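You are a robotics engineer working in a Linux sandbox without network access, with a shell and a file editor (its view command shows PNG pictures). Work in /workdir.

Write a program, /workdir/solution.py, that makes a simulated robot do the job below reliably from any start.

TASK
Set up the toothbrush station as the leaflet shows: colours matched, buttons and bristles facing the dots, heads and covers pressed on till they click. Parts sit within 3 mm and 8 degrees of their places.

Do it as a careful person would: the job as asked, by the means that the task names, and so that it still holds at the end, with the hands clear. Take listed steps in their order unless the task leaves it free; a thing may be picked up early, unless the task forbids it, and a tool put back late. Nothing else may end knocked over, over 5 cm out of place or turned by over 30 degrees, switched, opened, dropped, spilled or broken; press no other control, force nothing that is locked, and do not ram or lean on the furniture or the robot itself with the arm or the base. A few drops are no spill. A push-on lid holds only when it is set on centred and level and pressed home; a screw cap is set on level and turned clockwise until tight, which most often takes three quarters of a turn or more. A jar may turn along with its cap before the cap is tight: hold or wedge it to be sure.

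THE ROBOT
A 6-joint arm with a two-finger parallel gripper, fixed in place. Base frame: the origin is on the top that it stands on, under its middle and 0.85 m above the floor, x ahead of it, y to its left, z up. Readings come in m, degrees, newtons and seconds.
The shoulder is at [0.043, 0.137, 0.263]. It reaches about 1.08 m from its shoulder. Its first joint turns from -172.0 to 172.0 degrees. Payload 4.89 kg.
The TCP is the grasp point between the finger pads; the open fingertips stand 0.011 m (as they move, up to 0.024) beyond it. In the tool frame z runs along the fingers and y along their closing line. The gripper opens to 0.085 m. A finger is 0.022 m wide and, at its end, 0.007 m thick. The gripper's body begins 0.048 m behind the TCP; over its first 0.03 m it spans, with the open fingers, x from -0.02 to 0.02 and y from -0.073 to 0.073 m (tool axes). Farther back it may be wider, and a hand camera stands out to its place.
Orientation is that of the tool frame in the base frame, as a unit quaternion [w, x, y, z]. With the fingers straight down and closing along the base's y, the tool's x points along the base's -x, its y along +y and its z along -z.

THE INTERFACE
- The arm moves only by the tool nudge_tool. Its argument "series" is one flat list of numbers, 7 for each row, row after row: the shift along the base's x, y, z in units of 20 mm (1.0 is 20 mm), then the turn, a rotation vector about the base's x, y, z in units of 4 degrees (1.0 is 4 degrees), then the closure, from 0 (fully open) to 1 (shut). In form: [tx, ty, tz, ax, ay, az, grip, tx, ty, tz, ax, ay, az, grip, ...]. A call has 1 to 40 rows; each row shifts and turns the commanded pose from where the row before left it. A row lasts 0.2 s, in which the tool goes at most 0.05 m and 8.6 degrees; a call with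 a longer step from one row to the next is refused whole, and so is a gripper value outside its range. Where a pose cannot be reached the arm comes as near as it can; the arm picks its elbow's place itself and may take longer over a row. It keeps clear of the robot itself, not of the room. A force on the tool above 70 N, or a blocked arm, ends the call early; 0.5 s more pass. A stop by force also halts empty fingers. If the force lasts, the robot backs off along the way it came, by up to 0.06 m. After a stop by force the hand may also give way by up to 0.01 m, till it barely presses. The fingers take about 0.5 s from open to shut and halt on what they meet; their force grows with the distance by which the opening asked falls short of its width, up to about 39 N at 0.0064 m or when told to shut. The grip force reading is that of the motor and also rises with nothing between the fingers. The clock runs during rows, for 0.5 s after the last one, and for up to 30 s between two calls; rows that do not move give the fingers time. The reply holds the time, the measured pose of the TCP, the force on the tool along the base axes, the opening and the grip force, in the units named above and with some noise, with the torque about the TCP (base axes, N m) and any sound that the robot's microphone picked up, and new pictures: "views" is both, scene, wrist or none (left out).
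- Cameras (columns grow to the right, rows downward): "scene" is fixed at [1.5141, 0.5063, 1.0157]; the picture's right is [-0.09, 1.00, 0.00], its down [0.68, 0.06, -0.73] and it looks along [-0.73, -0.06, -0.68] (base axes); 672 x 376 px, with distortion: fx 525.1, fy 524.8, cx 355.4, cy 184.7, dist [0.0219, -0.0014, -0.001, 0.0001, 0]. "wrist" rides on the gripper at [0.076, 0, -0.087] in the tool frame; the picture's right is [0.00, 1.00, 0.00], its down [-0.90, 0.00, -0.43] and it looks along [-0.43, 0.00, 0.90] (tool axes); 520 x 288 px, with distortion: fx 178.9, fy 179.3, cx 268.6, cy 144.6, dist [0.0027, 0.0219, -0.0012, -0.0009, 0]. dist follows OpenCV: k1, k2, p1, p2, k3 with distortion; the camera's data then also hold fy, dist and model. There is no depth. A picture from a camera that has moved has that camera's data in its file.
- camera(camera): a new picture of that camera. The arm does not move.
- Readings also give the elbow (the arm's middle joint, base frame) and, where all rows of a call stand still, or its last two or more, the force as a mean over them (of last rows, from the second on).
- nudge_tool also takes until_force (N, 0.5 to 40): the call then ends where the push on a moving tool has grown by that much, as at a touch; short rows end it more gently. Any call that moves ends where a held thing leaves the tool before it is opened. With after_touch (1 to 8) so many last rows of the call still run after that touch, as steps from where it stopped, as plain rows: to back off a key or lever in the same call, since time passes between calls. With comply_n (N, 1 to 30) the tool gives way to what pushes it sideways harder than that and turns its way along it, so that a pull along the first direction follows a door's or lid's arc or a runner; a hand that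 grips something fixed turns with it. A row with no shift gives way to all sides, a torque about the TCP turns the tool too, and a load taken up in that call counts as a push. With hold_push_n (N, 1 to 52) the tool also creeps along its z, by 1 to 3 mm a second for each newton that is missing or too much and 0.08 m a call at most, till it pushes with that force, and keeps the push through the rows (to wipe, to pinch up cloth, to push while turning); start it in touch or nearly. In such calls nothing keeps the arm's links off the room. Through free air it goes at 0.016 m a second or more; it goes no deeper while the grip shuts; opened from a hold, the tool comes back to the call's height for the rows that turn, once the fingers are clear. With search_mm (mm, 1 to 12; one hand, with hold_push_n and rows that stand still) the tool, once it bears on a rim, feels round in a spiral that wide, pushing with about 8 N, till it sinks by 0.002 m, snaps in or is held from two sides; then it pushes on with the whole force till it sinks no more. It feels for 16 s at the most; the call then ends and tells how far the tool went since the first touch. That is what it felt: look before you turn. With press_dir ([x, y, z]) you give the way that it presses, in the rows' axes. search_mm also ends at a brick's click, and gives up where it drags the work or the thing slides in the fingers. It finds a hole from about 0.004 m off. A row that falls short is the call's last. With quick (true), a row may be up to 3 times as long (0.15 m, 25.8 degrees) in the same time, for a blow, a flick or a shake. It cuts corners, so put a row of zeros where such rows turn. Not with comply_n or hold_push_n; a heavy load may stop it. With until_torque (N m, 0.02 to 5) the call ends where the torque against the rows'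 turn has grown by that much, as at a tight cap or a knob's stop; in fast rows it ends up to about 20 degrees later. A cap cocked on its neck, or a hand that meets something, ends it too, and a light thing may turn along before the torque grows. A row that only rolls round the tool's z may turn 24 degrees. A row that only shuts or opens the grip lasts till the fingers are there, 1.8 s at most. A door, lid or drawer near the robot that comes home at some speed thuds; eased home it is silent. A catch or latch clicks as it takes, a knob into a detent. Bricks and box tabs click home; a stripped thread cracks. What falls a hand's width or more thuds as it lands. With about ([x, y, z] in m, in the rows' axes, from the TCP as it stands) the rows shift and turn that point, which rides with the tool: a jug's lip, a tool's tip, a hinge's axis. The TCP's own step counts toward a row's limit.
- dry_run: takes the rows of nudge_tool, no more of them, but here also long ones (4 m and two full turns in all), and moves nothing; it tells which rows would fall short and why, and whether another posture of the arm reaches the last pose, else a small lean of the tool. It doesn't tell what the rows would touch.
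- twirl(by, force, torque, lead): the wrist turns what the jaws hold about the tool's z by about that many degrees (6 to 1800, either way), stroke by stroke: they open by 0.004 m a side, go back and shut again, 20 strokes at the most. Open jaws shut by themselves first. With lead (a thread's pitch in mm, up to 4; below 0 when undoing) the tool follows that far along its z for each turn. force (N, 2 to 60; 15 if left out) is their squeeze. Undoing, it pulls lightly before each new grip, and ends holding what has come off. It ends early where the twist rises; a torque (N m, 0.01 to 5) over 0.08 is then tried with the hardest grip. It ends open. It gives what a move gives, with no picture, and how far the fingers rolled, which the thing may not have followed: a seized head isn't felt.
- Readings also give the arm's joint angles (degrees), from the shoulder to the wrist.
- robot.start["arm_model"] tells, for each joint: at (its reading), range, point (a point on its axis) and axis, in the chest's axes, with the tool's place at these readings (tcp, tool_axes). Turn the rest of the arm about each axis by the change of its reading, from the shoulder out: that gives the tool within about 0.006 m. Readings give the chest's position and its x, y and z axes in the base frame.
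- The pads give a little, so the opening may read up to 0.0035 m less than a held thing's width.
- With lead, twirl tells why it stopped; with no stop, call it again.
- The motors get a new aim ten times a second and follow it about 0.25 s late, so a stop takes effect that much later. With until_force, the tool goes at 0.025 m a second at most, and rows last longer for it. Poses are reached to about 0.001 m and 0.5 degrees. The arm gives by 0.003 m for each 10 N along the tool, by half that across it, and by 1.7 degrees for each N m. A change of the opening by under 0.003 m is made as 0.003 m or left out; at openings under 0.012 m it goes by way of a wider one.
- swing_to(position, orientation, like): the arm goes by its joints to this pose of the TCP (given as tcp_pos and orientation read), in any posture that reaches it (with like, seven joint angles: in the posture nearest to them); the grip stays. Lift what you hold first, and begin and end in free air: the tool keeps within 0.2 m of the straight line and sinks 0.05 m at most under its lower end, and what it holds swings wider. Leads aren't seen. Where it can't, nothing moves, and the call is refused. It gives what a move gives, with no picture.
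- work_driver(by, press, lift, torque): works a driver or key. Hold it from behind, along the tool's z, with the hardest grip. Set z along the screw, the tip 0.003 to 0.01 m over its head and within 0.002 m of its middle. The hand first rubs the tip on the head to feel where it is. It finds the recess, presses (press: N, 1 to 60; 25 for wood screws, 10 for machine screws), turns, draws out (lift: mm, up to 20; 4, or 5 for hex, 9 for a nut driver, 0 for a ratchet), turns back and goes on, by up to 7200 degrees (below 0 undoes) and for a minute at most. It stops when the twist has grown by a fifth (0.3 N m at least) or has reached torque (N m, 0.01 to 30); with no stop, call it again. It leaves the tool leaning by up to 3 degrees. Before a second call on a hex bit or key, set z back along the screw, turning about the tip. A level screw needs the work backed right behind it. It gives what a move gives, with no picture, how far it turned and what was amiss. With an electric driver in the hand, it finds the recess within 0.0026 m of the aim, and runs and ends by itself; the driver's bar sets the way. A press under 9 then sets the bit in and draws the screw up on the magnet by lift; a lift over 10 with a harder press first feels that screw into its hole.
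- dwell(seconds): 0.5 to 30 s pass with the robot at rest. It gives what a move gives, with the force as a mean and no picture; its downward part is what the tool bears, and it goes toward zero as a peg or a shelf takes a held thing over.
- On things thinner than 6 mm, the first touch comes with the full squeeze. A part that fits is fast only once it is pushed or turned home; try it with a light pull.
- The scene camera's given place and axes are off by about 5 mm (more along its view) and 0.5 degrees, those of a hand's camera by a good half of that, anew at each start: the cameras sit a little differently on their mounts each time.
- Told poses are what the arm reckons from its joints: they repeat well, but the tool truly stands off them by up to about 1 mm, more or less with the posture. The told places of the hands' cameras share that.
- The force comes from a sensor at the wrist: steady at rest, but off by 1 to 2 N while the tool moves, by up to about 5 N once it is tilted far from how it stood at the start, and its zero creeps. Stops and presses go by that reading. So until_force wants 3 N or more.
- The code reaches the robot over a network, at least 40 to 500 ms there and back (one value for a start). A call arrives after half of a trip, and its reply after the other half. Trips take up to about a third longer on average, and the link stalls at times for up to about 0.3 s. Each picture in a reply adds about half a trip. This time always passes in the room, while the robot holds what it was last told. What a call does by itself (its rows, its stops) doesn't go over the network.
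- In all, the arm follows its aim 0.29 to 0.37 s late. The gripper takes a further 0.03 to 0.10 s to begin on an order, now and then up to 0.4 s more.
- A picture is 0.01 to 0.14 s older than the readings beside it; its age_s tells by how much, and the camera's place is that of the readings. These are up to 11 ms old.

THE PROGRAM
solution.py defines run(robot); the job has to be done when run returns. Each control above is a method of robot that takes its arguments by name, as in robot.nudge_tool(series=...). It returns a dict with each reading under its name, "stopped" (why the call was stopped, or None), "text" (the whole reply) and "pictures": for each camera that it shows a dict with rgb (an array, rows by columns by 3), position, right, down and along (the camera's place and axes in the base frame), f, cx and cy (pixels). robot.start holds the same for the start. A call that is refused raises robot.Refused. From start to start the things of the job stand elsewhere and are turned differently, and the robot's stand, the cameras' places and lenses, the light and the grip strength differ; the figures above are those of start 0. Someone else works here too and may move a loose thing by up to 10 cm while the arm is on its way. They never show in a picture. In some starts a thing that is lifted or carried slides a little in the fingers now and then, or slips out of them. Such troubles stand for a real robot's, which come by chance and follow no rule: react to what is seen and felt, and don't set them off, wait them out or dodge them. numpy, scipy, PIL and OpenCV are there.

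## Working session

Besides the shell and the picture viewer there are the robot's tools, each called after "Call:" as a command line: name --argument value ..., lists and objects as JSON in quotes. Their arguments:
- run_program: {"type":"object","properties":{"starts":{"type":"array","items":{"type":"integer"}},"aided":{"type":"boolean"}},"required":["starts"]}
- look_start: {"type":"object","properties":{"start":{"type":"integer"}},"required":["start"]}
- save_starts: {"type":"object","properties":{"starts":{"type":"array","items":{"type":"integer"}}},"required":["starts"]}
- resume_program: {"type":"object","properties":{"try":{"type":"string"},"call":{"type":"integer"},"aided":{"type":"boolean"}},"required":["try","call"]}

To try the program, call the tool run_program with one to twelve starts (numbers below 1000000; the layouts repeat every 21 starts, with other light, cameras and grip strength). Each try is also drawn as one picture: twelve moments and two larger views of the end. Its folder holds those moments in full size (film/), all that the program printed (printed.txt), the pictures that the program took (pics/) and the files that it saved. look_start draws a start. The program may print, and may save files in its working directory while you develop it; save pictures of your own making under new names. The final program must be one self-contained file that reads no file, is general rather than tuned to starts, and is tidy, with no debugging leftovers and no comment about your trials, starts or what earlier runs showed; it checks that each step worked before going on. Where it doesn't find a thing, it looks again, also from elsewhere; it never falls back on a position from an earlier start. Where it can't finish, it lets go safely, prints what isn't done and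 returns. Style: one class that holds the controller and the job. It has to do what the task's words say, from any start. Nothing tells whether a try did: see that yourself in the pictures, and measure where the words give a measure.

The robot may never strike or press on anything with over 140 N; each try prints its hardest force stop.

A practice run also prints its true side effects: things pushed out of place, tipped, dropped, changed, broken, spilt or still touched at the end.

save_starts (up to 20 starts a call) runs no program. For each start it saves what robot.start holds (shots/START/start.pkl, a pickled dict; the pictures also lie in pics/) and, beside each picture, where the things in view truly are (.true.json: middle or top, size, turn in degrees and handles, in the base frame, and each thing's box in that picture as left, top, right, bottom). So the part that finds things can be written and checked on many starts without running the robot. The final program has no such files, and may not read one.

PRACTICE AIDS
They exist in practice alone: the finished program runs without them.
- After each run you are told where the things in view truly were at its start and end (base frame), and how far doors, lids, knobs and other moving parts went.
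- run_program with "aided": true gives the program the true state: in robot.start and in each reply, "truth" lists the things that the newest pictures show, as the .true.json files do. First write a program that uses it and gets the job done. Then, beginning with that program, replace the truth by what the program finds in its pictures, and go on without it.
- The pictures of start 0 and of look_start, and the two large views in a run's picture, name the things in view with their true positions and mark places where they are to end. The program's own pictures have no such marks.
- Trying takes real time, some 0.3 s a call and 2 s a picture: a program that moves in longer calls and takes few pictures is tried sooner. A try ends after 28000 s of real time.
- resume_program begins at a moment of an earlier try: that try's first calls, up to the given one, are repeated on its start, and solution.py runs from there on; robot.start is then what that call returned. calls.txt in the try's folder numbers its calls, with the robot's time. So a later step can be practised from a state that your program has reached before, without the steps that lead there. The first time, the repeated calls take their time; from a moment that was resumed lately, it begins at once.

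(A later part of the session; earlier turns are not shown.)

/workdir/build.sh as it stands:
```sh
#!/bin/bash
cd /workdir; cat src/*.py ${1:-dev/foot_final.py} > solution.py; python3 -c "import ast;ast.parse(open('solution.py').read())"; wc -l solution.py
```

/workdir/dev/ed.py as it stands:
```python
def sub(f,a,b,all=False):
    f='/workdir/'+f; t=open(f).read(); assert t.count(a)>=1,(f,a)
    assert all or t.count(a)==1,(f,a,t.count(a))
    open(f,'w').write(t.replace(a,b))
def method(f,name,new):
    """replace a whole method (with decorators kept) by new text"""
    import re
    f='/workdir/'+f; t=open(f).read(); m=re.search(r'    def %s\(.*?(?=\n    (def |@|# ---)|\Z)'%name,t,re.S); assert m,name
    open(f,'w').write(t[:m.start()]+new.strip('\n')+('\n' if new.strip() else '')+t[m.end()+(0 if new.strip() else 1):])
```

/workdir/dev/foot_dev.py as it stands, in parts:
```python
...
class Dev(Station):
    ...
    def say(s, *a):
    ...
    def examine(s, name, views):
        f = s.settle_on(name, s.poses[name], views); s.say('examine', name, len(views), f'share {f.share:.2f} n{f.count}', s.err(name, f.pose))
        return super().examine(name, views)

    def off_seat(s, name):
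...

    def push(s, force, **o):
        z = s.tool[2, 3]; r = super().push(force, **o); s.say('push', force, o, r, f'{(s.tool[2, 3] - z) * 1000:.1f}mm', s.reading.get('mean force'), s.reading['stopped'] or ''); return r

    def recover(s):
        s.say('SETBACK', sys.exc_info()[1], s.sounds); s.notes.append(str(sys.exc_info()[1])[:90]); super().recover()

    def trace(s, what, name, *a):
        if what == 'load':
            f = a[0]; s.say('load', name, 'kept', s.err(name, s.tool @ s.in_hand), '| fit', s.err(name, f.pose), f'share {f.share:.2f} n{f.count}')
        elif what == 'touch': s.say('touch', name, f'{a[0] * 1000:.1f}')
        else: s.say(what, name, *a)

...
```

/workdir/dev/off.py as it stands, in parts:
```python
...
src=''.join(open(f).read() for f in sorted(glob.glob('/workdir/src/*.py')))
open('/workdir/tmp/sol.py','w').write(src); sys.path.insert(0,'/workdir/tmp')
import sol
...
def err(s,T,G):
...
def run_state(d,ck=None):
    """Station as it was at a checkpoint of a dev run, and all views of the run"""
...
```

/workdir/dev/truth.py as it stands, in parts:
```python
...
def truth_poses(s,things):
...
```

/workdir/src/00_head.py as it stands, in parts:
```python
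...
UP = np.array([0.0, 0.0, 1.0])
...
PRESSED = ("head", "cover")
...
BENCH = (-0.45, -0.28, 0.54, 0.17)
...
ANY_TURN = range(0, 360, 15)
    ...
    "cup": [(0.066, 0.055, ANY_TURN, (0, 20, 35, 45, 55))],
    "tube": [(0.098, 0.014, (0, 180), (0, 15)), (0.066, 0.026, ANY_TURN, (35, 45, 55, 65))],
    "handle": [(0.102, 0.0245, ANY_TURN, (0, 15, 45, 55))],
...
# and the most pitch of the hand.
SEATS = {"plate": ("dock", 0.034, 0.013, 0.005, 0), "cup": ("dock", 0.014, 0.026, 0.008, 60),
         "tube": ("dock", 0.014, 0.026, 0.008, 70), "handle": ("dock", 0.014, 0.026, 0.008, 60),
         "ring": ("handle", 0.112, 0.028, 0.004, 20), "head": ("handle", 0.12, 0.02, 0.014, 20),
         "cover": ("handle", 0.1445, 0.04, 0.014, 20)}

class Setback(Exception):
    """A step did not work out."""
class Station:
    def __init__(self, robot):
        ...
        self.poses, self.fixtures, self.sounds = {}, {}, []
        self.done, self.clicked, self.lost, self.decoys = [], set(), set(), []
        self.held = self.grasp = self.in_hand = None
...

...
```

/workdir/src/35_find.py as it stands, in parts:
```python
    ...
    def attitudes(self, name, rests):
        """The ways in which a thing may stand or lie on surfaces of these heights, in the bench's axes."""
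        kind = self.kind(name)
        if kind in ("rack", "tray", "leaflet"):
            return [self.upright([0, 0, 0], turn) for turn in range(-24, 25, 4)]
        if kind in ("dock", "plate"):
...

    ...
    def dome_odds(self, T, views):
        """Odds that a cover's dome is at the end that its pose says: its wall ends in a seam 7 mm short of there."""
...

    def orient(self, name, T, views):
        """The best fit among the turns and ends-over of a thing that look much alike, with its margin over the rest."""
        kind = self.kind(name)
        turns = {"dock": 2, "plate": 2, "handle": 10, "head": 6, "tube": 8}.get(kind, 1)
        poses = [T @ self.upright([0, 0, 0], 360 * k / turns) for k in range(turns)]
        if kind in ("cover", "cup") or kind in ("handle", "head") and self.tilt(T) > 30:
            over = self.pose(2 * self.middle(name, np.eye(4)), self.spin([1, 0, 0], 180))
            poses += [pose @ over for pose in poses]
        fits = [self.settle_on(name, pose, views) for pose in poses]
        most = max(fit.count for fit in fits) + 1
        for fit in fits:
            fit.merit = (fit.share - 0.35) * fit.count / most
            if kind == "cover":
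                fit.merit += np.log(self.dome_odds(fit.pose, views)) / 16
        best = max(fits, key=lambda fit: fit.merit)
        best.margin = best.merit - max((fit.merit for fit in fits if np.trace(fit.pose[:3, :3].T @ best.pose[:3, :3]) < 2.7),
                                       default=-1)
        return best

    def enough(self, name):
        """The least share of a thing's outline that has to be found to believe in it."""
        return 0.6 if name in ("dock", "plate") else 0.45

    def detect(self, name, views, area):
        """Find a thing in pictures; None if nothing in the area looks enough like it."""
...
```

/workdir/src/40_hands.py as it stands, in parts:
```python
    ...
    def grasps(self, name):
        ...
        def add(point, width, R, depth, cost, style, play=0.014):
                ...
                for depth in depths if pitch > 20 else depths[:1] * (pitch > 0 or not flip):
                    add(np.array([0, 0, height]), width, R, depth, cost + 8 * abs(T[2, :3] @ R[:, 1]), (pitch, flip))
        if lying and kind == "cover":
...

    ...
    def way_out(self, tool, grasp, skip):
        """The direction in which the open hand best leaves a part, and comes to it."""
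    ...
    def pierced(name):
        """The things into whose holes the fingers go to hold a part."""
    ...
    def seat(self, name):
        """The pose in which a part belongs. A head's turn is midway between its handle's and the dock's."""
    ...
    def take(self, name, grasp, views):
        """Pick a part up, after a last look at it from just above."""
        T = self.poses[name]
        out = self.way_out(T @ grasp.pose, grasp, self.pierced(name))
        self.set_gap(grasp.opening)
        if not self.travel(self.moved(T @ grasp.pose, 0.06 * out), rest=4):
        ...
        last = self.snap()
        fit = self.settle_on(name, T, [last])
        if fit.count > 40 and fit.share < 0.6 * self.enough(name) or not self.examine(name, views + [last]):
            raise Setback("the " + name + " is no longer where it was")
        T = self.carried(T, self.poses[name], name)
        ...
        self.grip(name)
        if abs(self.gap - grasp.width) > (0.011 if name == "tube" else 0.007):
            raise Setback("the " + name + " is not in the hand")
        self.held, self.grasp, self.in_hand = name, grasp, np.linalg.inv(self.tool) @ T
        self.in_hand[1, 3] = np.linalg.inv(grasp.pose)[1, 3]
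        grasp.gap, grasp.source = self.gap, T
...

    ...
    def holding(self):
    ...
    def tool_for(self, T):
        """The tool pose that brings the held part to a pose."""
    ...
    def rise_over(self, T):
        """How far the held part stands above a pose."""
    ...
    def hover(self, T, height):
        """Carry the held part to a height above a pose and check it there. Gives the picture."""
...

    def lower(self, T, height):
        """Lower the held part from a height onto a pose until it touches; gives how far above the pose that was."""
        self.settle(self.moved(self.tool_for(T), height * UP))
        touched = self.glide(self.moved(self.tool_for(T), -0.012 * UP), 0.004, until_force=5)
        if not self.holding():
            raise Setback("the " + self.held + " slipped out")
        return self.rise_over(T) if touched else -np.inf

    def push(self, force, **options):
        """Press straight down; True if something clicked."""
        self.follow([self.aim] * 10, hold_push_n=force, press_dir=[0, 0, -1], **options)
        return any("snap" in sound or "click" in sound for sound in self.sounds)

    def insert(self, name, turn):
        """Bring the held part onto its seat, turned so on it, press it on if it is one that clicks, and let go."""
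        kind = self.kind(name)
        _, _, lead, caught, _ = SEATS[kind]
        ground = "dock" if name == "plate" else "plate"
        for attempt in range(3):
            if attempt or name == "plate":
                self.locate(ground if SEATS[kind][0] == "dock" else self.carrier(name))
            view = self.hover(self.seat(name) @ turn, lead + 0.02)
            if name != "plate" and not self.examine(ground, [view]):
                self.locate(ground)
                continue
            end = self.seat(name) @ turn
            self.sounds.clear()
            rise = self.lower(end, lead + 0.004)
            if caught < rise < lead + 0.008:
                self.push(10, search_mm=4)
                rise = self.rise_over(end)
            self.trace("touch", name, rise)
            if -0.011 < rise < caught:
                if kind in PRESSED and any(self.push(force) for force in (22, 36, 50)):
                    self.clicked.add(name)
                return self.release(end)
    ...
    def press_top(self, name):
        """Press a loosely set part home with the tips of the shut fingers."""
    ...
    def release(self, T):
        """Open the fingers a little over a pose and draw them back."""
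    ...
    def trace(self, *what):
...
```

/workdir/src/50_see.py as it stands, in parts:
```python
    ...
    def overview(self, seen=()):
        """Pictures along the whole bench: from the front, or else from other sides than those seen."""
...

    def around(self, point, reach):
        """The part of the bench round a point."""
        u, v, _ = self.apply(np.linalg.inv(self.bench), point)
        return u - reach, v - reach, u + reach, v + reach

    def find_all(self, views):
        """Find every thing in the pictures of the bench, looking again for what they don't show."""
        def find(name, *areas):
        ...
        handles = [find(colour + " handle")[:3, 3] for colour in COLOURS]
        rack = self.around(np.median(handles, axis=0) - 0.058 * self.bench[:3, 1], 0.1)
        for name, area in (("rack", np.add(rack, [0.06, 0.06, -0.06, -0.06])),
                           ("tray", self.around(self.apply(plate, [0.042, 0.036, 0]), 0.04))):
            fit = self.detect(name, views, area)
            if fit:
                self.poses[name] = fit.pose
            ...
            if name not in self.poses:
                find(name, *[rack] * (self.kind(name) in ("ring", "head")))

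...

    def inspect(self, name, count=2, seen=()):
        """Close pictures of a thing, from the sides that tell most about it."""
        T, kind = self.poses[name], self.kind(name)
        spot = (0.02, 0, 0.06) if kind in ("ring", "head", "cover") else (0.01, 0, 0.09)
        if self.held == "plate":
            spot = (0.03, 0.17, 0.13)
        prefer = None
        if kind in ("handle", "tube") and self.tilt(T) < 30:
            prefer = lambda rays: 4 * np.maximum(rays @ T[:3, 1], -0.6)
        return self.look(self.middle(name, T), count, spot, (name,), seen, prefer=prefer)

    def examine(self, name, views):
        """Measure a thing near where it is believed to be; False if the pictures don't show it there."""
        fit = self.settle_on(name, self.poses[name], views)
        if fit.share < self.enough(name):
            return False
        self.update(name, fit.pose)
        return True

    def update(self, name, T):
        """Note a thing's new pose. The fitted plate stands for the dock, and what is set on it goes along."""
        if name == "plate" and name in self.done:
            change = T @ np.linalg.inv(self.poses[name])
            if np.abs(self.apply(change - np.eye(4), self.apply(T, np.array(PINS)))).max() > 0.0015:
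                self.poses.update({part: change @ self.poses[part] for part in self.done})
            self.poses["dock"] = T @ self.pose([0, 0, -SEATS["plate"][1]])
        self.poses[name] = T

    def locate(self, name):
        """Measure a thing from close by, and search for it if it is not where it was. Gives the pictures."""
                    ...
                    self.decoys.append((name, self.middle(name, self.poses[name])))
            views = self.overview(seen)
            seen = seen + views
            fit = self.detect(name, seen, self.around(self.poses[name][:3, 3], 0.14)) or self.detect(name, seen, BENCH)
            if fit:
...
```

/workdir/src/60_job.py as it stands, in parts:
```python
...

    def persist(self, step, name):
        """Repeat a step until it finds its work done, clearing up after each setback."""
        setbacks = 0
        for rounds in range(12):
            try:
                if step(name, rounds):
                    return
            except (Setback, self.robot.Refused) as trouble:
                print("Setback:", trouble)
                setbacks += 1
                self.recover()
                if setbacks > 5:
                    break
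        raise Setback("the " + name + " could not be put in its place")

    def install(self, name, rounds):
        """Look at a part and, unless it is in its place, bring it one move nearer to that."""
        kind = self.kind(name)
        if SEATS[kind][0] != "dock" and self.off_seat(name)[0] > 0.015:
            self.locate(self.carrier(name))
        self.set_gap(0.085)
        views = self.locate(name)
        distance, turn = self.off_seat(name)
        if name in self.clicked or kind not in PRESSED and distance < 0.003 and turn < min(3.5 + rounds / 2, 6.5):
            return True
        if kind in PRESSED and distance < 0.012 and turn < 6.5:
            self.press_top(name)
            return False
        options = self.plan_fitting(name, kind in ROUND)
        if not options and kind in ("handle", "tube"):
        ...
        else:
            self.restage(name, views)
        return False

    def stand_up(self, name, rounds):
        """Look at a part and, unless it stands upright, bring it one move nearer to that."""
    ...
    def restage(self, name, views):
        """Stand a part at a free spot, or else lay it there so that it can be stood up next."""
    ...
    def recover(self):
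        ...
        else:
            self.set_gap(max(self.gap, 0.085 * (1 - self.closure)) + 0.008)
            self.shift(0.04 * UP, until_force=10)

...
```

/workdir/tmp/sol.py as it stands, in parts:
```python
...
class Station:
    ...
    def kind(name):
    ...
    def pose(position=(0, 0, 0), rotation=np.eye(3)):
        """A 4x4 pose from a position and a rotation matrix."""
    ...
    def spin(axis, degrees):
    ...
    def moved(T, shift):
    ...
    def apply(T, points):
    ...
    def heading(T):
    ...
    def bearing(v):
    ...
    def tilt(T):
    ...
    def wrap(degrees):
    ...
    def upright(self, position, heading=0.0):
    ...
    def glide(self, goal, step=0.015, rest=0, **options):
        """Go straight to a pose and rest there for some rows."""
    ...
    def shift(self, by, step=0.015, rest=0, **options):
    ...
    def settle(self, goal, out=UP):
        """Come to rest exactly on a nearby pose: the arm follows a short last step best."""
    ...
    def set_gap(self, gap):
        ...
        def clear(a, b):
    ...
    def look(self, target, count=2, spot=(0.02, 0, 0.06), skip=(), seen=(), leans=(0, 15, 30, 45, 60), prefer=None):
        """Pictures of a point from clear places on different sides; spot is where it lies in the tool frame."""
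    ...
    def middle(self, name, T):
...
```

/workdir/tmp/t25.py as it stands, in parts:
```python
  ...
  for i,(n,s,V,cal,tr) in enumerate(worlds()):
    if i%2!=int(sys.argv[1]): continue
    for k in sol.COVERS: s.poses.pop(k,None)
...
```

```bash
cd /workdir; cat >> dev/off.py <<'E'
def locates(d,kinds):
    """(name, views, true pose) of each logged locate"""
    import re
    s,V=run_state(d); out=[]
    for l in open(d+'/dev.log'):
        m=re.match(r'\[(\d+) \d+s\] locate (.*?) (\d) share',l)
        if m and s.kind(m.group(2)) in kinds:
            vs=[v for v in V if v.n<=int(m.group(1))][-int(m.group(3)):]; name=m.group(2)
            P=truth_poses(s,vs[-1].truth)
            if name in P: out.append((name,vs,P[name],l.strip()))
    return s,out
E
cat > tmp/t29.py <<'E'
import sys; sys.path.insert(0,'/workdir/dev')
from off import *
for n in (1,10):
    s,L=locates(f'runs/014_start{n}',sys.argv[1:]); P0=s.poses
    for k,V,G,l in L:
        s.poses={q:P0[q] for q in('rack','tray')}|{q:T for q,T in truth_poses(s,V[-1].truth).items() if 'cover' not in q}
        if 'ring' in ' '.join(q for q in s.poses if q.startswith(k.split()[0]) and s.poses[q][2,3]>.1): continue
        f=s.orient(k,G@s.upright([.0005,.0005,0],3),V); g=s.settle_on(k,f.pose,V); h=s.settle_on(k,g.pose,V); out=[]
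        y=lambda f:s.wrap(s.heading(f.pose)-s.heading(G))
        for v in V:
            d=s.apply(np.linalg.inv(G),v.told[:3,3])-s.middle(k,np.eye(4)); q=s.refine(k,h.pose,[v],(.0003,.0003,.0003,.3,.3,12),reach=.004)
            out.append('(az%.0f el%.0f: %.1f)'%(s.wrap(s.bearing(d)+90),np.degrees(np.arcsin(d[2]/np.linalg.norm(d))),y(q)))
        print(n,k,l.split(']')[-1].split()[0],'z%.0f'%(G[2,3]*1000),'%.1f %.1f %.1f'%(y(f),y(g),y(h)),'s%.2f m%.2f'%(f.share,f.margin),*out)
E
python3 tmp/t29.py head > tmp/o0.txt & python3 tmp/t29.py handle > tmp/o1.txt; wait; cat tmp/o0.txt tmp/o1.txt
```

```text
1 blue handle y-1 z6 -0.9 -0.3 -0.2 s0.98 m0.14 (az15 el39: 1.4) (az-29 el9: -1.9)
1 blue handle y0 z14 0.1 1.5 1.6 s0.94 m0.09 (az37 el40: 3.3) (az-8 el39: -0.6)
1 pink handle y-2 z6 -2.2 -2.3 -2.3 s0.88 m0.13 (az-15 el51: -2.5) (az-45 el10: -1.9)
1 pink handle y2 z14 2.6 1.4 1.2 s0.88 m0.09 (az-39 el39: -0.9) (az21 el66: 2.4)
1 pink handle y0 z14 1.7 1.1 1.2 s0.91 m0.16 (az39 el40: 1.4) (az-6 el25: 1.0)
1 green handle y1 z6 0.8 2.1 2.2 s0.86 m0.09 (az0 el50: 0.6) (az45 el24: 3.6)
1 green handle y4 z14 2.0 2.6 3.1 s0.87 m0.08 (az-36 el39: -2.3) (az23 el66: 4.7)
1 blue handle y2 z14 -0.7 -0.7 -0.6 s0.81 m0.04 (az36 el51: 2.5) (az-53 el24: -3.7)
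1 blue handle y0 z14 0.0 -0.0 -0.0 s0.83 m0.07 (az36 el51: 2.2) (az-53 el24: -3.3) (az-54 el69: -1.7) (az7 el24: 1.6)
1 pink handle y2 z14 1.8 2.4 2.4 s0.88 m0.09 (az9 el40: 2.1) (az69 el40: 2.7)
1 pink handle y2 z14 2.0 1.9 1.9 s0.91 m0.17 (az39 el40: 2.3) (az-6 el24: 1.2)
1 green handle y2 z14 0.0 0.7 0.7 s0.86 m0.11 (az39 el40: 2.9) (az-8 el70: -0.7)
10 blue handle y-4 z6 -3.0 -3.8 -3.8 s0.99 m0.15 (az-8 el51: -2.9) (az-22 el10: -4.6)
10 blue handle y2 z14 0.6 1.4 1.4 s0.93 m0.10 (az27 el39: 3.1) (az-32 el39: -1.1)
10 blue handle y3 z14 0.4 1.3 1.4 s0.89 m0.07 (az32 el39: 3.2) (az-28 el39: -0.9)
10 pink handle y-1 z6 -0.9 -1.0 -0.9 s0.88 m0.13 (az-8 el51: -1.7) (az37 el24: 0.5)
10 pink handle y1 z14 1.2 1.2 1.2 s0.95 m0.14 (az23 el39: 2.4) (az-21 el24: 0.1)
10 pink handle y2 z14 1.3 1.4 1.3 s0.92 m0.15 (az30 el40: 2.1) (az-14 el24: 0.3)
10 green handle y1 z6 1.2 0.4 0.4 s0.86 m0.11 (az-7 el50: -1.6) (az37 el24: 2.5)
10 green handle y1 z14 0.6 0.3 0.3 s0.80 m0.07 (az-30 el51: -2.1) (az45 el55: 2.2)
10 blue handle y2 z14 2.0 1.3 1.3 s0.97 m0.18 (az2 el54: 1.3) (az2 el9: 1.5)
10 pink handle y2 z14 1.9 1.8 1.8 s0.95 m0.14 (az1 el54: 2.1) (az-13 el24: 1.6)
10 pink handle y1 z14 2.4 1.4 1.3 s0.88 m0.09 (az1 el34: 2.0) (az-43 el46: -0.9)
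10 pink handle y2 z14 0.9 1.5 1.5 s0.88 m0.09 (az1 el32: 2.4) (az-44 el45: -0.1)
10 pink handle y1 z14 1.3 1.3 1.3 s0.88 m0.08 (az1 el33: 1.9) (az-43 el45: -0.9)
10 pink handle y0 z14 1.7 1.6 1.5 s0.88 m0.08 (az1 el32: 2.7) (az-43 el45: -0.2)
10 pink handle y3 z14 2.8 2.2 2.1 s0.89 m0.10 (az2 el32: 2.4) (az-43 el45: -2.0)
```

```bash
cd /workdir; cat > tmp/t30.py <<'E'
import sys; sys.path.insert(0,'/workdir/dev')
from off import *
kind=sys.argv[1]; C=[]
for n in (1,10):
    s,L=locates(f'runs/014_start{n}',[kind]); P0=s.poses
    for k,V,G,l in L:
        P={q:P0[q] for q in('rack','tray')}|{q:T for q,T in truth_poses(s,V[-1].truth).items() if 'cover' not in q}
        if kind=='handle' and P.get(k.split()[0]+' ring',np.eye(4))[2,3]>.1: continue
        C.append((s,P,k,V,G,l))
base=open('tmp/sol.py').read()
for a,b in eval(sys.argv[2]):
    assert a in base; ns={}; exec(base.replace(a,b),ns); E=[];R=[]
    for s,P,k,V,G,l in C:
        s.__class__=ns['Station']; s.models={}; s.poses=P
        h=s.settle_on(k,s.settle_on(k,G@s.upright([.0005,.0005,0],3),V).pose,V); y=lambda f:s.wrap(s.heading(f.pose)-s.heading(G)); E.append((y(h),h.share))
        for v in V:
            d=s.apply(np.linalg.inv(G),v.told[:3,3])-s.middle(k,np.eye(4)); q=s.refine(k,h.pose,[v],(.0003,.0003,.0003,.3,.3,12),reach=.004)
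            R.append((s.wrap(s.bearing(d)+90),y(q),np.degrees(np.arcsin(d[2]/np.linalg.norm(d)))))
    E=np.array(E);R=np.array(R); p=np.polyfit(R[:,0],R[:,1],1)
    print(b,'pair mean %.1f sd %.1f max %.1f share %.3f'%(E[:,0].mean(),E[:,0].std(),abs(E[:,0]).max(),E[:,1].mean()),'slope',p.round(3),'res %.1f'%(R[:,1]-np.polyval(p,R[:,0])).std())
    if kind=='head': print(E.round(1).T,R.round(1).T)
E
python3 tmp/t30.py handle "[('facing(-0.012, 0.068)','facing(-%s, 0.068)'%y) for y in (.012,.0126,.0129,.0132)]" > tmp/o0.txt & python3 tmp/t30.py head "[('x','x')]" > tmp/o1.txt; wait; cat tmp/o0.txt tmp/o1.txt
```

```text
facing(-0.012, 0.068) pair mean 0.8 sd 1.4 max 3.8 share 0.893 slope [0.054 0.657] res 1.3
facing(-0.0126, 0.068) pair mean 1.1 sd 1.8 max 4.3 share 0.885 slope [0.088 0.619] res 1.3
facing(-0.0129, 0.068) pair mean 1.1 sd 2.0 max 4.5 share 0.875 slope [0.104 0.671] res 1.3
facing(-0.0132, 0.068) pair mean 1.3 sd 2.3 max 5.5 share 0.865 slope [0.122 0.658] res 1.3
x pair mean -1.6 sd 1.5 max 3.9 share 0.721 slope [-0.001 -1.666] res 2.0
[[-2.9 -3.9  0.3 -1.3  0.  -1.9]
 [ 0.8  0.6  0.7  0.7  0.7  0.7]] [[  74.6  136.   155.    93.5  105.6 -178.1 -113.6 -172.6   89.6  150.3 -116.8 -173.8]
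 [  -2.7   -4.4   -3.3   -3.3    0.1    1.4    0.4   -4.5    0.     0.7   -1.2   -3.1]
 [  54.7   39.7   66.9   34.7   51.3   50.7   66.1   35.    52.    36.2   65.8   35.1]]
```

```bash
cd /workdir; python3 - <<'E'
import sys; sys.path.insert(0,'/workdir/dev')
from ed import *
sub('src/30_vision.py',"facing(-0.012, 0.068)","facing(-0.0111, 0.068)")
sub('src/00_head.py',"self.done, self.clicked, self.lost, self.decoys = [], set(), set(), []","self.done, self.clicked, self.lost, self.decoys, self.faith = [], set(), set(), [], {}")
sub('src/00_head.py','''SEATS = {"plate": ("dock", 0.034, 0.013, 0.005, 0), "cup": ("dock", 0.014, 0.026, 0.008, 60),
         "tube": ("dock", 0.014, 0.026, 0.008, 70), "handle": ("dock", 0.014, 0.026, 0.008, 60),
         "ring": ("handle", 0.112, 0.028, 0.004, 20), "head": ("handle", 0.12, 0.02, 0.014, 20),
         "cover": ("handle", 0.1445, 0.04, 0.014, 20)}''','''SEATS = {"plate": ("dock", 0.034, 0.013, 0.005, 0), "cup": ("dock", 0.014, 0.026, 0.012, 60),
         "tube": ("dock", 0.014, 0.026, 0.012, 70), "handle": ("dock", 0.014, 0.026, 0.012, 60),
         "ring": ("handle", 0.112, 0.028, 0.005, 20), "head": ("handle", 0.12, 0.02, 0.016, 20),
         "cover": ("handle", 0.1445, 0.04, 0.014, 20)}

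# Sideways offsets tried in turn when a part comes down on the rim of its seat.
FEELERS = [r * np.array([np.cos(a), np.sin(a), 0]) for r, n in ((0.0013, 5), (0.0026, 9)) for a in np.arange(n) * 4 * np.pi / n]''')
method('src/35_find.py','orient','''
    def orient(self, name, T, views):
        """The best fit among the turns and ends-over of a thing that look much alike, with its margin over the rest."""
        kind = self.kind(name)
        turns = {"dock": 2, "plate": 2, "handle": 10, "head": 6, "tube": 8}.get(kind, 1)
        poses = [T @ self.upright([0, 0, 0], 360 * k / turns) for k in range(turns)]
        if kind in ("cover", "cup") or kind in ("handle", "head", "tube") and self.tilt(T) > 30:
            over = self.pose(2 * self.middle(name, np.eye(4)), self.spin([1, 0, 0], 180))
            poses += [pose @ over for pose in poses]
        fits = [self.settle_on(name, pose, views) for pose in poses]
        most = max(fit.count for fit in fits) + 1
        for fit in fits:
            fit.merit = (fit.share - 0.35) * fit.count / most
            if kind == "cover":
                fit.merit += np.log(self.dome_odds(fit.pose, views)) / 16
                fit.merit += self.faith.get(name, 0) * (fit.pose[:3, 2] @ self.poses.get(name, T)[:3, 2] > 0)
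        best = max(fits, key=lambda fit: fit.merit)
        others = [fit.merit for fit in fits if np.trace(fit.pose[:3, :3].T @ best.pose[:3, :3]) < 2.7]
        fit = self.settle_on(name, best.pose, views)
        fit.margin = best.merit - max(others, default=-1)
        return fit
''')
method('src/50_see.py','inspect','''
    def inspect(self, name, count=2, seen=()):
        """Close pictures of a thing, from the sides that tell most about it."""
        T, kind = self.poses[name], self.kind(name)
        spot = (0.02, 0, 0.06) if kind in ("ring", "head", "cover") else (0.01, 0, 0.09)
        if self.held == "plate":
            spot = (0.03, 0.17, 0.13)
        prefer = None
        if 30 < self.tilt(T) < 150:
            prefer = lambda rays: 4 * np.abs(rays @ T[:3, 2])
        elif kind in ("handle", "head", "tube"):
            prefer = lambda rays: 4 * np.maximum(rays @ T[:3, 1], -0.6)
        return self.look(self.middle(name, T), count, spot, (name,), seen, prefer=prefer)

    def gone(self, name, view):
        """Whether a picture has a good view of a thing's place and does not show it there."""
        fit = self.settle_on(name, self.poses[name], [view])
        return fit.count > 40 and fit.share < 0.6 * self.enough(name)
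''')
sub('src/50_see.py','''        """Measure a thing near where it is believed to be; False if the pictures don't show it there."""
        fit = self.settle_on(name, self.poses[name], views)
        if fit.share < self.enough(name):
            return False
        self.update(name, fit.pose)
        return True
''','''        """Measure a thing near where it is believed to be; False if the pictures don't show it there."""
        if name in self.done and self.kind(name) == "handle":
            fit = self.refine(name, self.poses[name], views, (0.002, 0.002, 0.0001, 0.5, 0.5, 0.3), reach=0.004)
        else:
            fit = self.settle_on(name, self.poses[name], views)
        if fit.share < self.enough(name):
            return False
        self.update(name, fit.pose)
        return True

    def recheck(self, name):
        """Measure again the thing that a part is set on or through; search for the station if it has moved."""
        carrier = self.carrier(name)
        if carrier == "dock" or not self.examine(carrier, self.inspect(carrier)):
            self.locate("dock" if name == "plate" else "plate")
''')
sub('src/50_see.py','''                    self.update(name, fit.pose)
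                    return views
                self.lost.add(name)
''','''                    self.update(name, fit.pose)
                    self.faith[name] = min(fit.margin, 0.1)
                    return views
                self.lost.add(name)
''')
sub('src/50_see.py','''            views = self.overview(seen)
            seen = seen + views
''','''            self.faith.pop(name, None)
            seen = seen + self.overview(seen)
''')
method('src/50_see.py','around','''
    def around(self, point, reach):
        """The part of the bench round a point."""
        middle = np.clip(self.apply(np.linalg.inv(self.bench), point)[:2], BENCH[:2], BENCH[2:])
        return np.r_[np.maximum(middle - reach, BENCH[:2]), np.minimum(middle + reach, BENCH[2:])]
''')
sub('src/50_see.py','''        rack = self.around(np.median(handles, axis=0) - 0.058 * self.bench[:3, 1], 0.1)
        for name, area in (("rack", np.add(rack, [0.06, 0.06, -0.06, -0.06])),
                           ("tray", self.around(self.apply(plate, [0.042, 0.036, 0]), 0.04))):
            fit = self.detect(name, views, area)
''','''        rack = np.median(handles, axis=0) - 0.058 * self.bench[:3, 1]
        for name, middle in (("rack", rack), ("tray", self.apply(plate, [0.042, 0.036, 0]))):
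            fit = self.detect(name, views, self.around(middle, 0.04))
''')
sub('src/50_see.py','''find(name, *[rack] * (self.kind(name) in ("ring", "head")))''','''find(name, *[self.around(rack, 0.1)] * (self.kind(name) in ("ring", "head")))''')

# hands
sub('src/40_hands.py','''        T = self.poses[name]
        out = self.way_out(T @ grasp.pose, grasp, self.pierced(name))
''','''        T, self.grasp = self.poses[name], grasp
        out = self.way_out(T @ grasp.pose, grasp, self.pierced(name))
''')
sub('src/40_hands.py','''        fit = self.settle_on(name, T, [last])
        if fit.count > 40 and fit.share < 0.6 * self.enough(name) or not self.examine(name, views + [last]):
''','''        if self.gone(name, last) or not self.examine(name, views + [last]):
''')
sub('src/40_hands.py','''        self.held, self.grasp, self.in_hand = name, grasp, np.linalg.inv(self.tool) @ T
''','''        self.held, self.in_hand = name, np.linalg.inv(self.tool) @ T
''')
sub('src/40_hands.py','''        if abs(self.gap - grasp.width) > (0.011 if name == "tube" else 0.007):
''','''        if not -(0.02 if name == "tube" else 0.007) < self.gap - grasp.width < 0.007 or self.gap < 0.003:
''')
sub('src/40_hands.py','''                    add(np.array([0, 0, height]), width, R, depth,''','''                    add(np.array([0, 0, height]), round(np.linalg.norm(R[:, 1] * width), 3), R, depth,''')
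sub('src/00_head.py','''"tube": [(0.098, 0.014, (0, 180), (0, 15)), (0.066, 0.026, ANY_TURN, (35, 45, 55, 65))],''','''"tube": [(0.098, 0.014, (0, 180), (0, 15)), (0.066, (0.034, 0.024, 0.026), ANY_TURN, (35, 45, 55, 65))],''')
method('src/40_hands.py','lower','''
    def lower(self, T, height):
        """Lower the held part from a height onto a pose until it touches; gives how far above the pose that was."""
        self.settle(self.moved(self.tool_for(T), height * UP))
        return self.touch(T)

    def touch(self, T):
        touched = self.glide(self.moved(self.tool_for(T), -0.012 * UP), 0.004, until_force=4)
        if not self.holding():
            raise Setback("the " + self.held + " slipped out")
        return self.rise_over(T) if touched else -np.inf

    def feel_in(self, T, lead, caught):
        """Lower the held part into a seat, trying beside it while it lands on the rim; True once it is caught."""
        rise = self.lower(T, lead + 0.004)
        for offset in FEELERS:
            self.trace("touch", self.held, rise)
            if not caught < rise < lead + 0.008:
                break
            self.shift(0.0035 * UP)
            self.glide(self.moved(self.tool_for(T), offset + (rise + 0.0035) * UP), rest=2)
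            rise = self.touch(self.moved(T, offset))
        return -np.inf < rise < caught
''')
method('src/40_hands.py','insert','''
    def insert(self, name, turn):
        """Bring the held part onto its seat, turned so on it, press it on if it is one that clicks, and let go."""
        kind = self.kind(name)
        carrier, _, lead, caught, _ = SEATS[kind]
        for attempt in range(3):
            if attempt or name == "plate":
                self.recheck(name)
            view = self.hover(self.seat(name) @ turn, lead + 0.02)
            if name != "plate" and self.gone("plate", view):
                continue
            if name != "plate" and carrier == "dock":
                self.examine("plate", [view])
            end = self.seat(name) @ turn
            self.sounds.clear()
            if self.feel_in(end, lead, caught):
                if kind in PRESSED and any(self.push(force) for force in (24, 38, 52)):
                    self.clicked.add(name)
                return self.release(end)
            self.shift((lead + 0.02 - self.rise_over(end)) * UP, 0.005)
        raise Setback("the " + name + " does not go into its place")
''')
sub('src/40_hands.py','def push(self, force, **options):','def push(self, force):')
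sub('src/40_hands.py',', press_dir=[0, 0, -1], **options)',', press_dir=[0, 0, -1])')
method('src/60_job.py','persist','''
    def persist(self, step, name):
        """Repeat a step until it finds its work done, clearing up after each setback."""
        setbacks, troubled = 0, False
        for rounds in range(14):
            try:
                if troubled:
                    self.recover()
                troubled = False
                if step(name, rounds):
                    return
            except (Setback, self.robot.Refused) as trouble:
                self.trace("SETBACK", name, trouble)
                print("Setback:", trouble)
                setbacks, troubled = setbacks + 1, True
                if setbacks > 6:
                    break
        raise Setback("the " + name + " could not be put in its place")
''')
sub('src/60_job.py','''            self.locate(self.carrier(name))
        self.set_gap(0.085)
        views = self.locate(name)
        distance, turn = self.off_seat(name)
        if name in self.clicked or kind not in PRESSED and distance < 0.003 and turn < min(3.5 + rounds / 2, 6.5):
            return True
        if kind in PRESSED and distance < 0.012 and turn < 6.5:
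            self.press_top(name)
            return False
''','''            self.recheck(name)
        views = self.locate(name)
        distance, turn = self.off_seat(name)
        if kind not in PRESSED and distance < 0.003 and turn < min(4 + rounds / 2, 6.5):
            return True
        if kind in PRESSED and distance < 0.016 and turn < 6.5:
            self.press_top(name)
            return name in self.clicked
''')
sub('src/60_job.py','''        kind = self.kind(name)
        if SEATS[kind][0] != "dock" and''','''        kind = self.kind(name)
        self.set_gap(0.085)
        if SEATS[kind][0] != "dock" and''')
sub('src/60_job.py','''            self.restage(name, views)
        return False

    def stand_up''','''            self.restage(name, views)
        return name in self.clicked

    def stand_up''')
sub('src/60_job.py','''            self.set_gap(max(self.gap, 0.085 * (1 - self.closure)) + 0.008)
''','''            self.set_gap(max(self.gap, self.grasp.opening if self.grasp else 0))
''')
sub('dev/foot_dev.py','''    def recover(s):
        s.say('SETBACK', sys.exc_info()[1], s.sounds); s.notes.append(str(sys.exc_info()[1])[:90]); super().recover()

''','')
sub('dev/foot_dev.py','''        elif what == 'touch': s.say(''','''        elif what == 'SETBACK': s.say('SETBACK', a[0], s.sounds); s.notes.append(str(a[0])[:90])
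        elif what == 'touch': s.say(''')
sub('dev/foot_dev.py','''    def push(s, force, **o):
        z = s.tool[2, 3]; r = super().push(force, **o); s.say('push', force, o, r,''','''    def push(s, force):
        z = s.tool[2, 3]; r = super().push(force); s.say('push', force, r,''')
sub('dev/foot_dev.py','''        f = s.settle_on(name, s.poses[name], views); s.say('examine', name, len(views), f'share {f.share:.2f} n{f.count}', s.err(name, f.pose))
        return super().examine(name, views)''','''        r = super().examine(name, views); f = s.lastfit; s.say('examine', name, len(views), f'share {f.share:.2f} n{f.count}', s.err(name, f.pose))
        return r

    def refine(s, *a, **k):
        s.lastfit = super().refine(*a, **k); return s.lastfit

    def gone(s, name, view):
        r = super().gone(name, view)
        if r or s.lastfit.share < .5: s.say('gone?', name, r, f'share {s.lastfit.share:.2f} n{s.lastfit.count}')
        return r''')
E
cat > tmp/t31.py <<'E'
import sys; sys.path.insert(0,'/workdir/dev')
from off import *
import re
C=[]
for n in (0,1,2,10):
    s,V=run_state(f'runs/014_start{n}')
    for v in V:
        if v.held and v.held!='plate' or v.held=='plate' and v.n<60: C.append((n,s,v))
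rng=np.random.default_rng(0)
from collections import defaultdict
out=defaultdict(list)
for i,(n,s,v) in enumerate(C):
    if i%2!=int(sys.argv[1]): continue
    name=v.held; s.held=name; s.poses={}; s.in_hand=v.in_hand; T=v.tool@v.in_hand; ax=v.tool[:3,:3]
    if name=='plate': continue
    narrow=(0.001, 0.0003, 0.0005, 0.5, 1.5, 10 if name == "tube" else 2); wide=(0.003,0.0003,0.004,.3,6,10 if name=='tube' else 2)
    row=[]
    for dz,dy in ((0,0),(.005,0),(0,6),(.003,-8)):
        P=v.tool@s.pose([0,0,dz],s.spin([0,1,0],dy))@v.in_hand
        a=s.refine(name,P,[v],narrow,ax,.004); b=s.refine(name,P,[v],wide,ax,.008)
        e=lambda f:np.linalg.norm(f.pose[:3,3]-T[:3,3])*1000
        row.append((a.share,b.share,e(a),e(b)))
    out[s.kind(name)].append(row)
for k,r in out.items():
    r=np.array(r); print(k,len(r))
    for j in range(4): print('   ',j,'narrow',np.percentile(r[:,j,0],[10,50,90]).round(2),'wide',np.percentile(r[:,j,1],[10,50,90]).round(2),'gain',np.percentile(r[:,j,1]-r[:,j,0],[10,50,90,100]).round(2),'err wide',np.percentile(r[:,j,3],[10,50,90]).round(1))
E
sed -i 's/if i%2!=int(sys.argv\[1\]): continue//' tmp/t31.py; python3 tmp/t31.py
```

```text
cup 8
    0 narrow [0.5  0.58 0.68] wide [0.5  0.65 0.71] gain [-0.03  0.03  0.11  0.13] err wide [0.9 1.7 2.4]
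    1 narrow [0.41 0.49 0.56] wide [0.57 0.68 0.72] gain [0.14 0.16 0.23 0.23] err wide [1.  1.6 2.2]
    2 narrow [0.15 0.3  0.41] wide [0.51 0.65 0.72] gain [0.18 0.35 0.49 0.6 ] err wide [0.3 1.3 2.1]
    3 narrow [0.31 0.36 0.43] wide [0.45 0.68 0.71] gain [0.1  0.27 0.39 0.44] err wide [1.2 2.5 3.6]
tube 18
    0 narrow [0.42 0.51 0.59] wide [0.5  0.65 0.78] gain [-0.03  0.11  0.27  0.44] err wide [ 4.3  6.6 11.7]
    1 narrow [0.44 0.62 0.74] wide [0.43 0.67 0.8 ] gain [-0.02  0.04  0.13  0.46] err wide [ 5.3  7.8 12.3]
    2 narrow [0.32 0.46 0.53] wide [0.36 0.6  0.81] gain [-0.09  0.15  0.44  0.52] err wide [ 2.7  7.6 12.5]
    3 narrow [0.37 0.6  0.7 ] wide [0.57 0.69 0.8 ] gain [0.   0.09 0.26 0.5 ] err wide [ 7.2  9.1 13.3]
handle 18
    0 narrow [0.65 0.73 0.88] wide [0.66 0.73 0.93] gain [-0.02  0.01  0.05  0.1 ] err wide [1.4 3.  7.1]
    1 narrow [0.66 0.76 0.91] wide [0.65 0.75 0.92] gain [-0.04  0.01  0.04  0.05] err wide [2.3 3.6 5.3]
    2 narrow [0.53 0.62 0.81] wide [0.67 0.74 0.88] gain [0.05 0.14 0.22 0.24] err wide [1.4 3.4 6.6]
    3 narrow [0.43 0.52 0.7 ] wide [0.63 0.73 0.88] gain [0.04 0.2  0.33 0.36] err wide [2.4 6.2 8.9]
ring 23
    0 narrow [0.41 0.65 0.84] wide [0.39 0.61 0.86] gain [-0.1   0.    0.05  0.09] err wide [0.5 1.3 3. ]
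    1 narrow [0.33 0.55 0.78] wide [0.39 0.61 0.8 ] gain [-0.06  0.06  0.25  0.36] err wide [0.8 2.1 3.9]
    2 narrow [0.38 0.56 0.82] wide [0.42 0.65 0.85] gain [0.   0.05 0.17 0.32] err wide [1.2 2.9 5.2]
    3 narrow [0.4  0.61 0.76] wide [0.42 0.6  0.75] gain [-0.09  0.01  0.06  0.1 ] err wide [1.4 3.6 5.6]
head 6
    0 narrow [0.5  0.55 0.65] wide [0.53 0.56 0.63] gain [-0.02 -0.    0.05  0.1 ] err wide [0.6 1.  2. ]
    1 narrow [0.48 0.52 0.54] wide [0.53 0.55 0.65] gain [0.01 0.05 0.12 0.16] err wide [1.8 2.5 3.8]
    2 narrow [0.37 0.46 0.56] wide [0.53 0.55 0.64] gain [0.07 0.08 0.18 0.24] err wide [0.8 1.4 2.5]
    3 narrow [0.44 0.46 0.48] wide [0.53 0.55 0.63] gain [0.07 0.09 0.18 0.18] err wide [0.8 1.1 2.5]
cover 24
    0 narrow [0.62 0.78 0.88] wide [0.64 0.8  0.9 ] gain [-0.01  0.02  0.07  0.09] err wide [0.9 1.8 2.9]
    1 narrow [0.55 0.68 0.87] wide [0.65 0.79 0.9 ] gain [-0.01  0.11  0.2   0.32] err wide [1.2 2.3 3.8]
    2 narrow [0.57 0.69 0.82] wide [0.64 0.79 0.89] gain [0.02 0.08 0.16 0.24] err wide [0.8 1.4 3.4]
    3 narrow [0.5  0.63 0.72] wide [0.63 0.78 0.88] gain [0.01 0.16 0.28 0.35] err wide [1.3 3.1 5.3]
```

```bash
cd /workdir; rm -f tmp/resume.txt; ./build.sh dev/foot_dev.py
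```

```text
1607 solution.py
```

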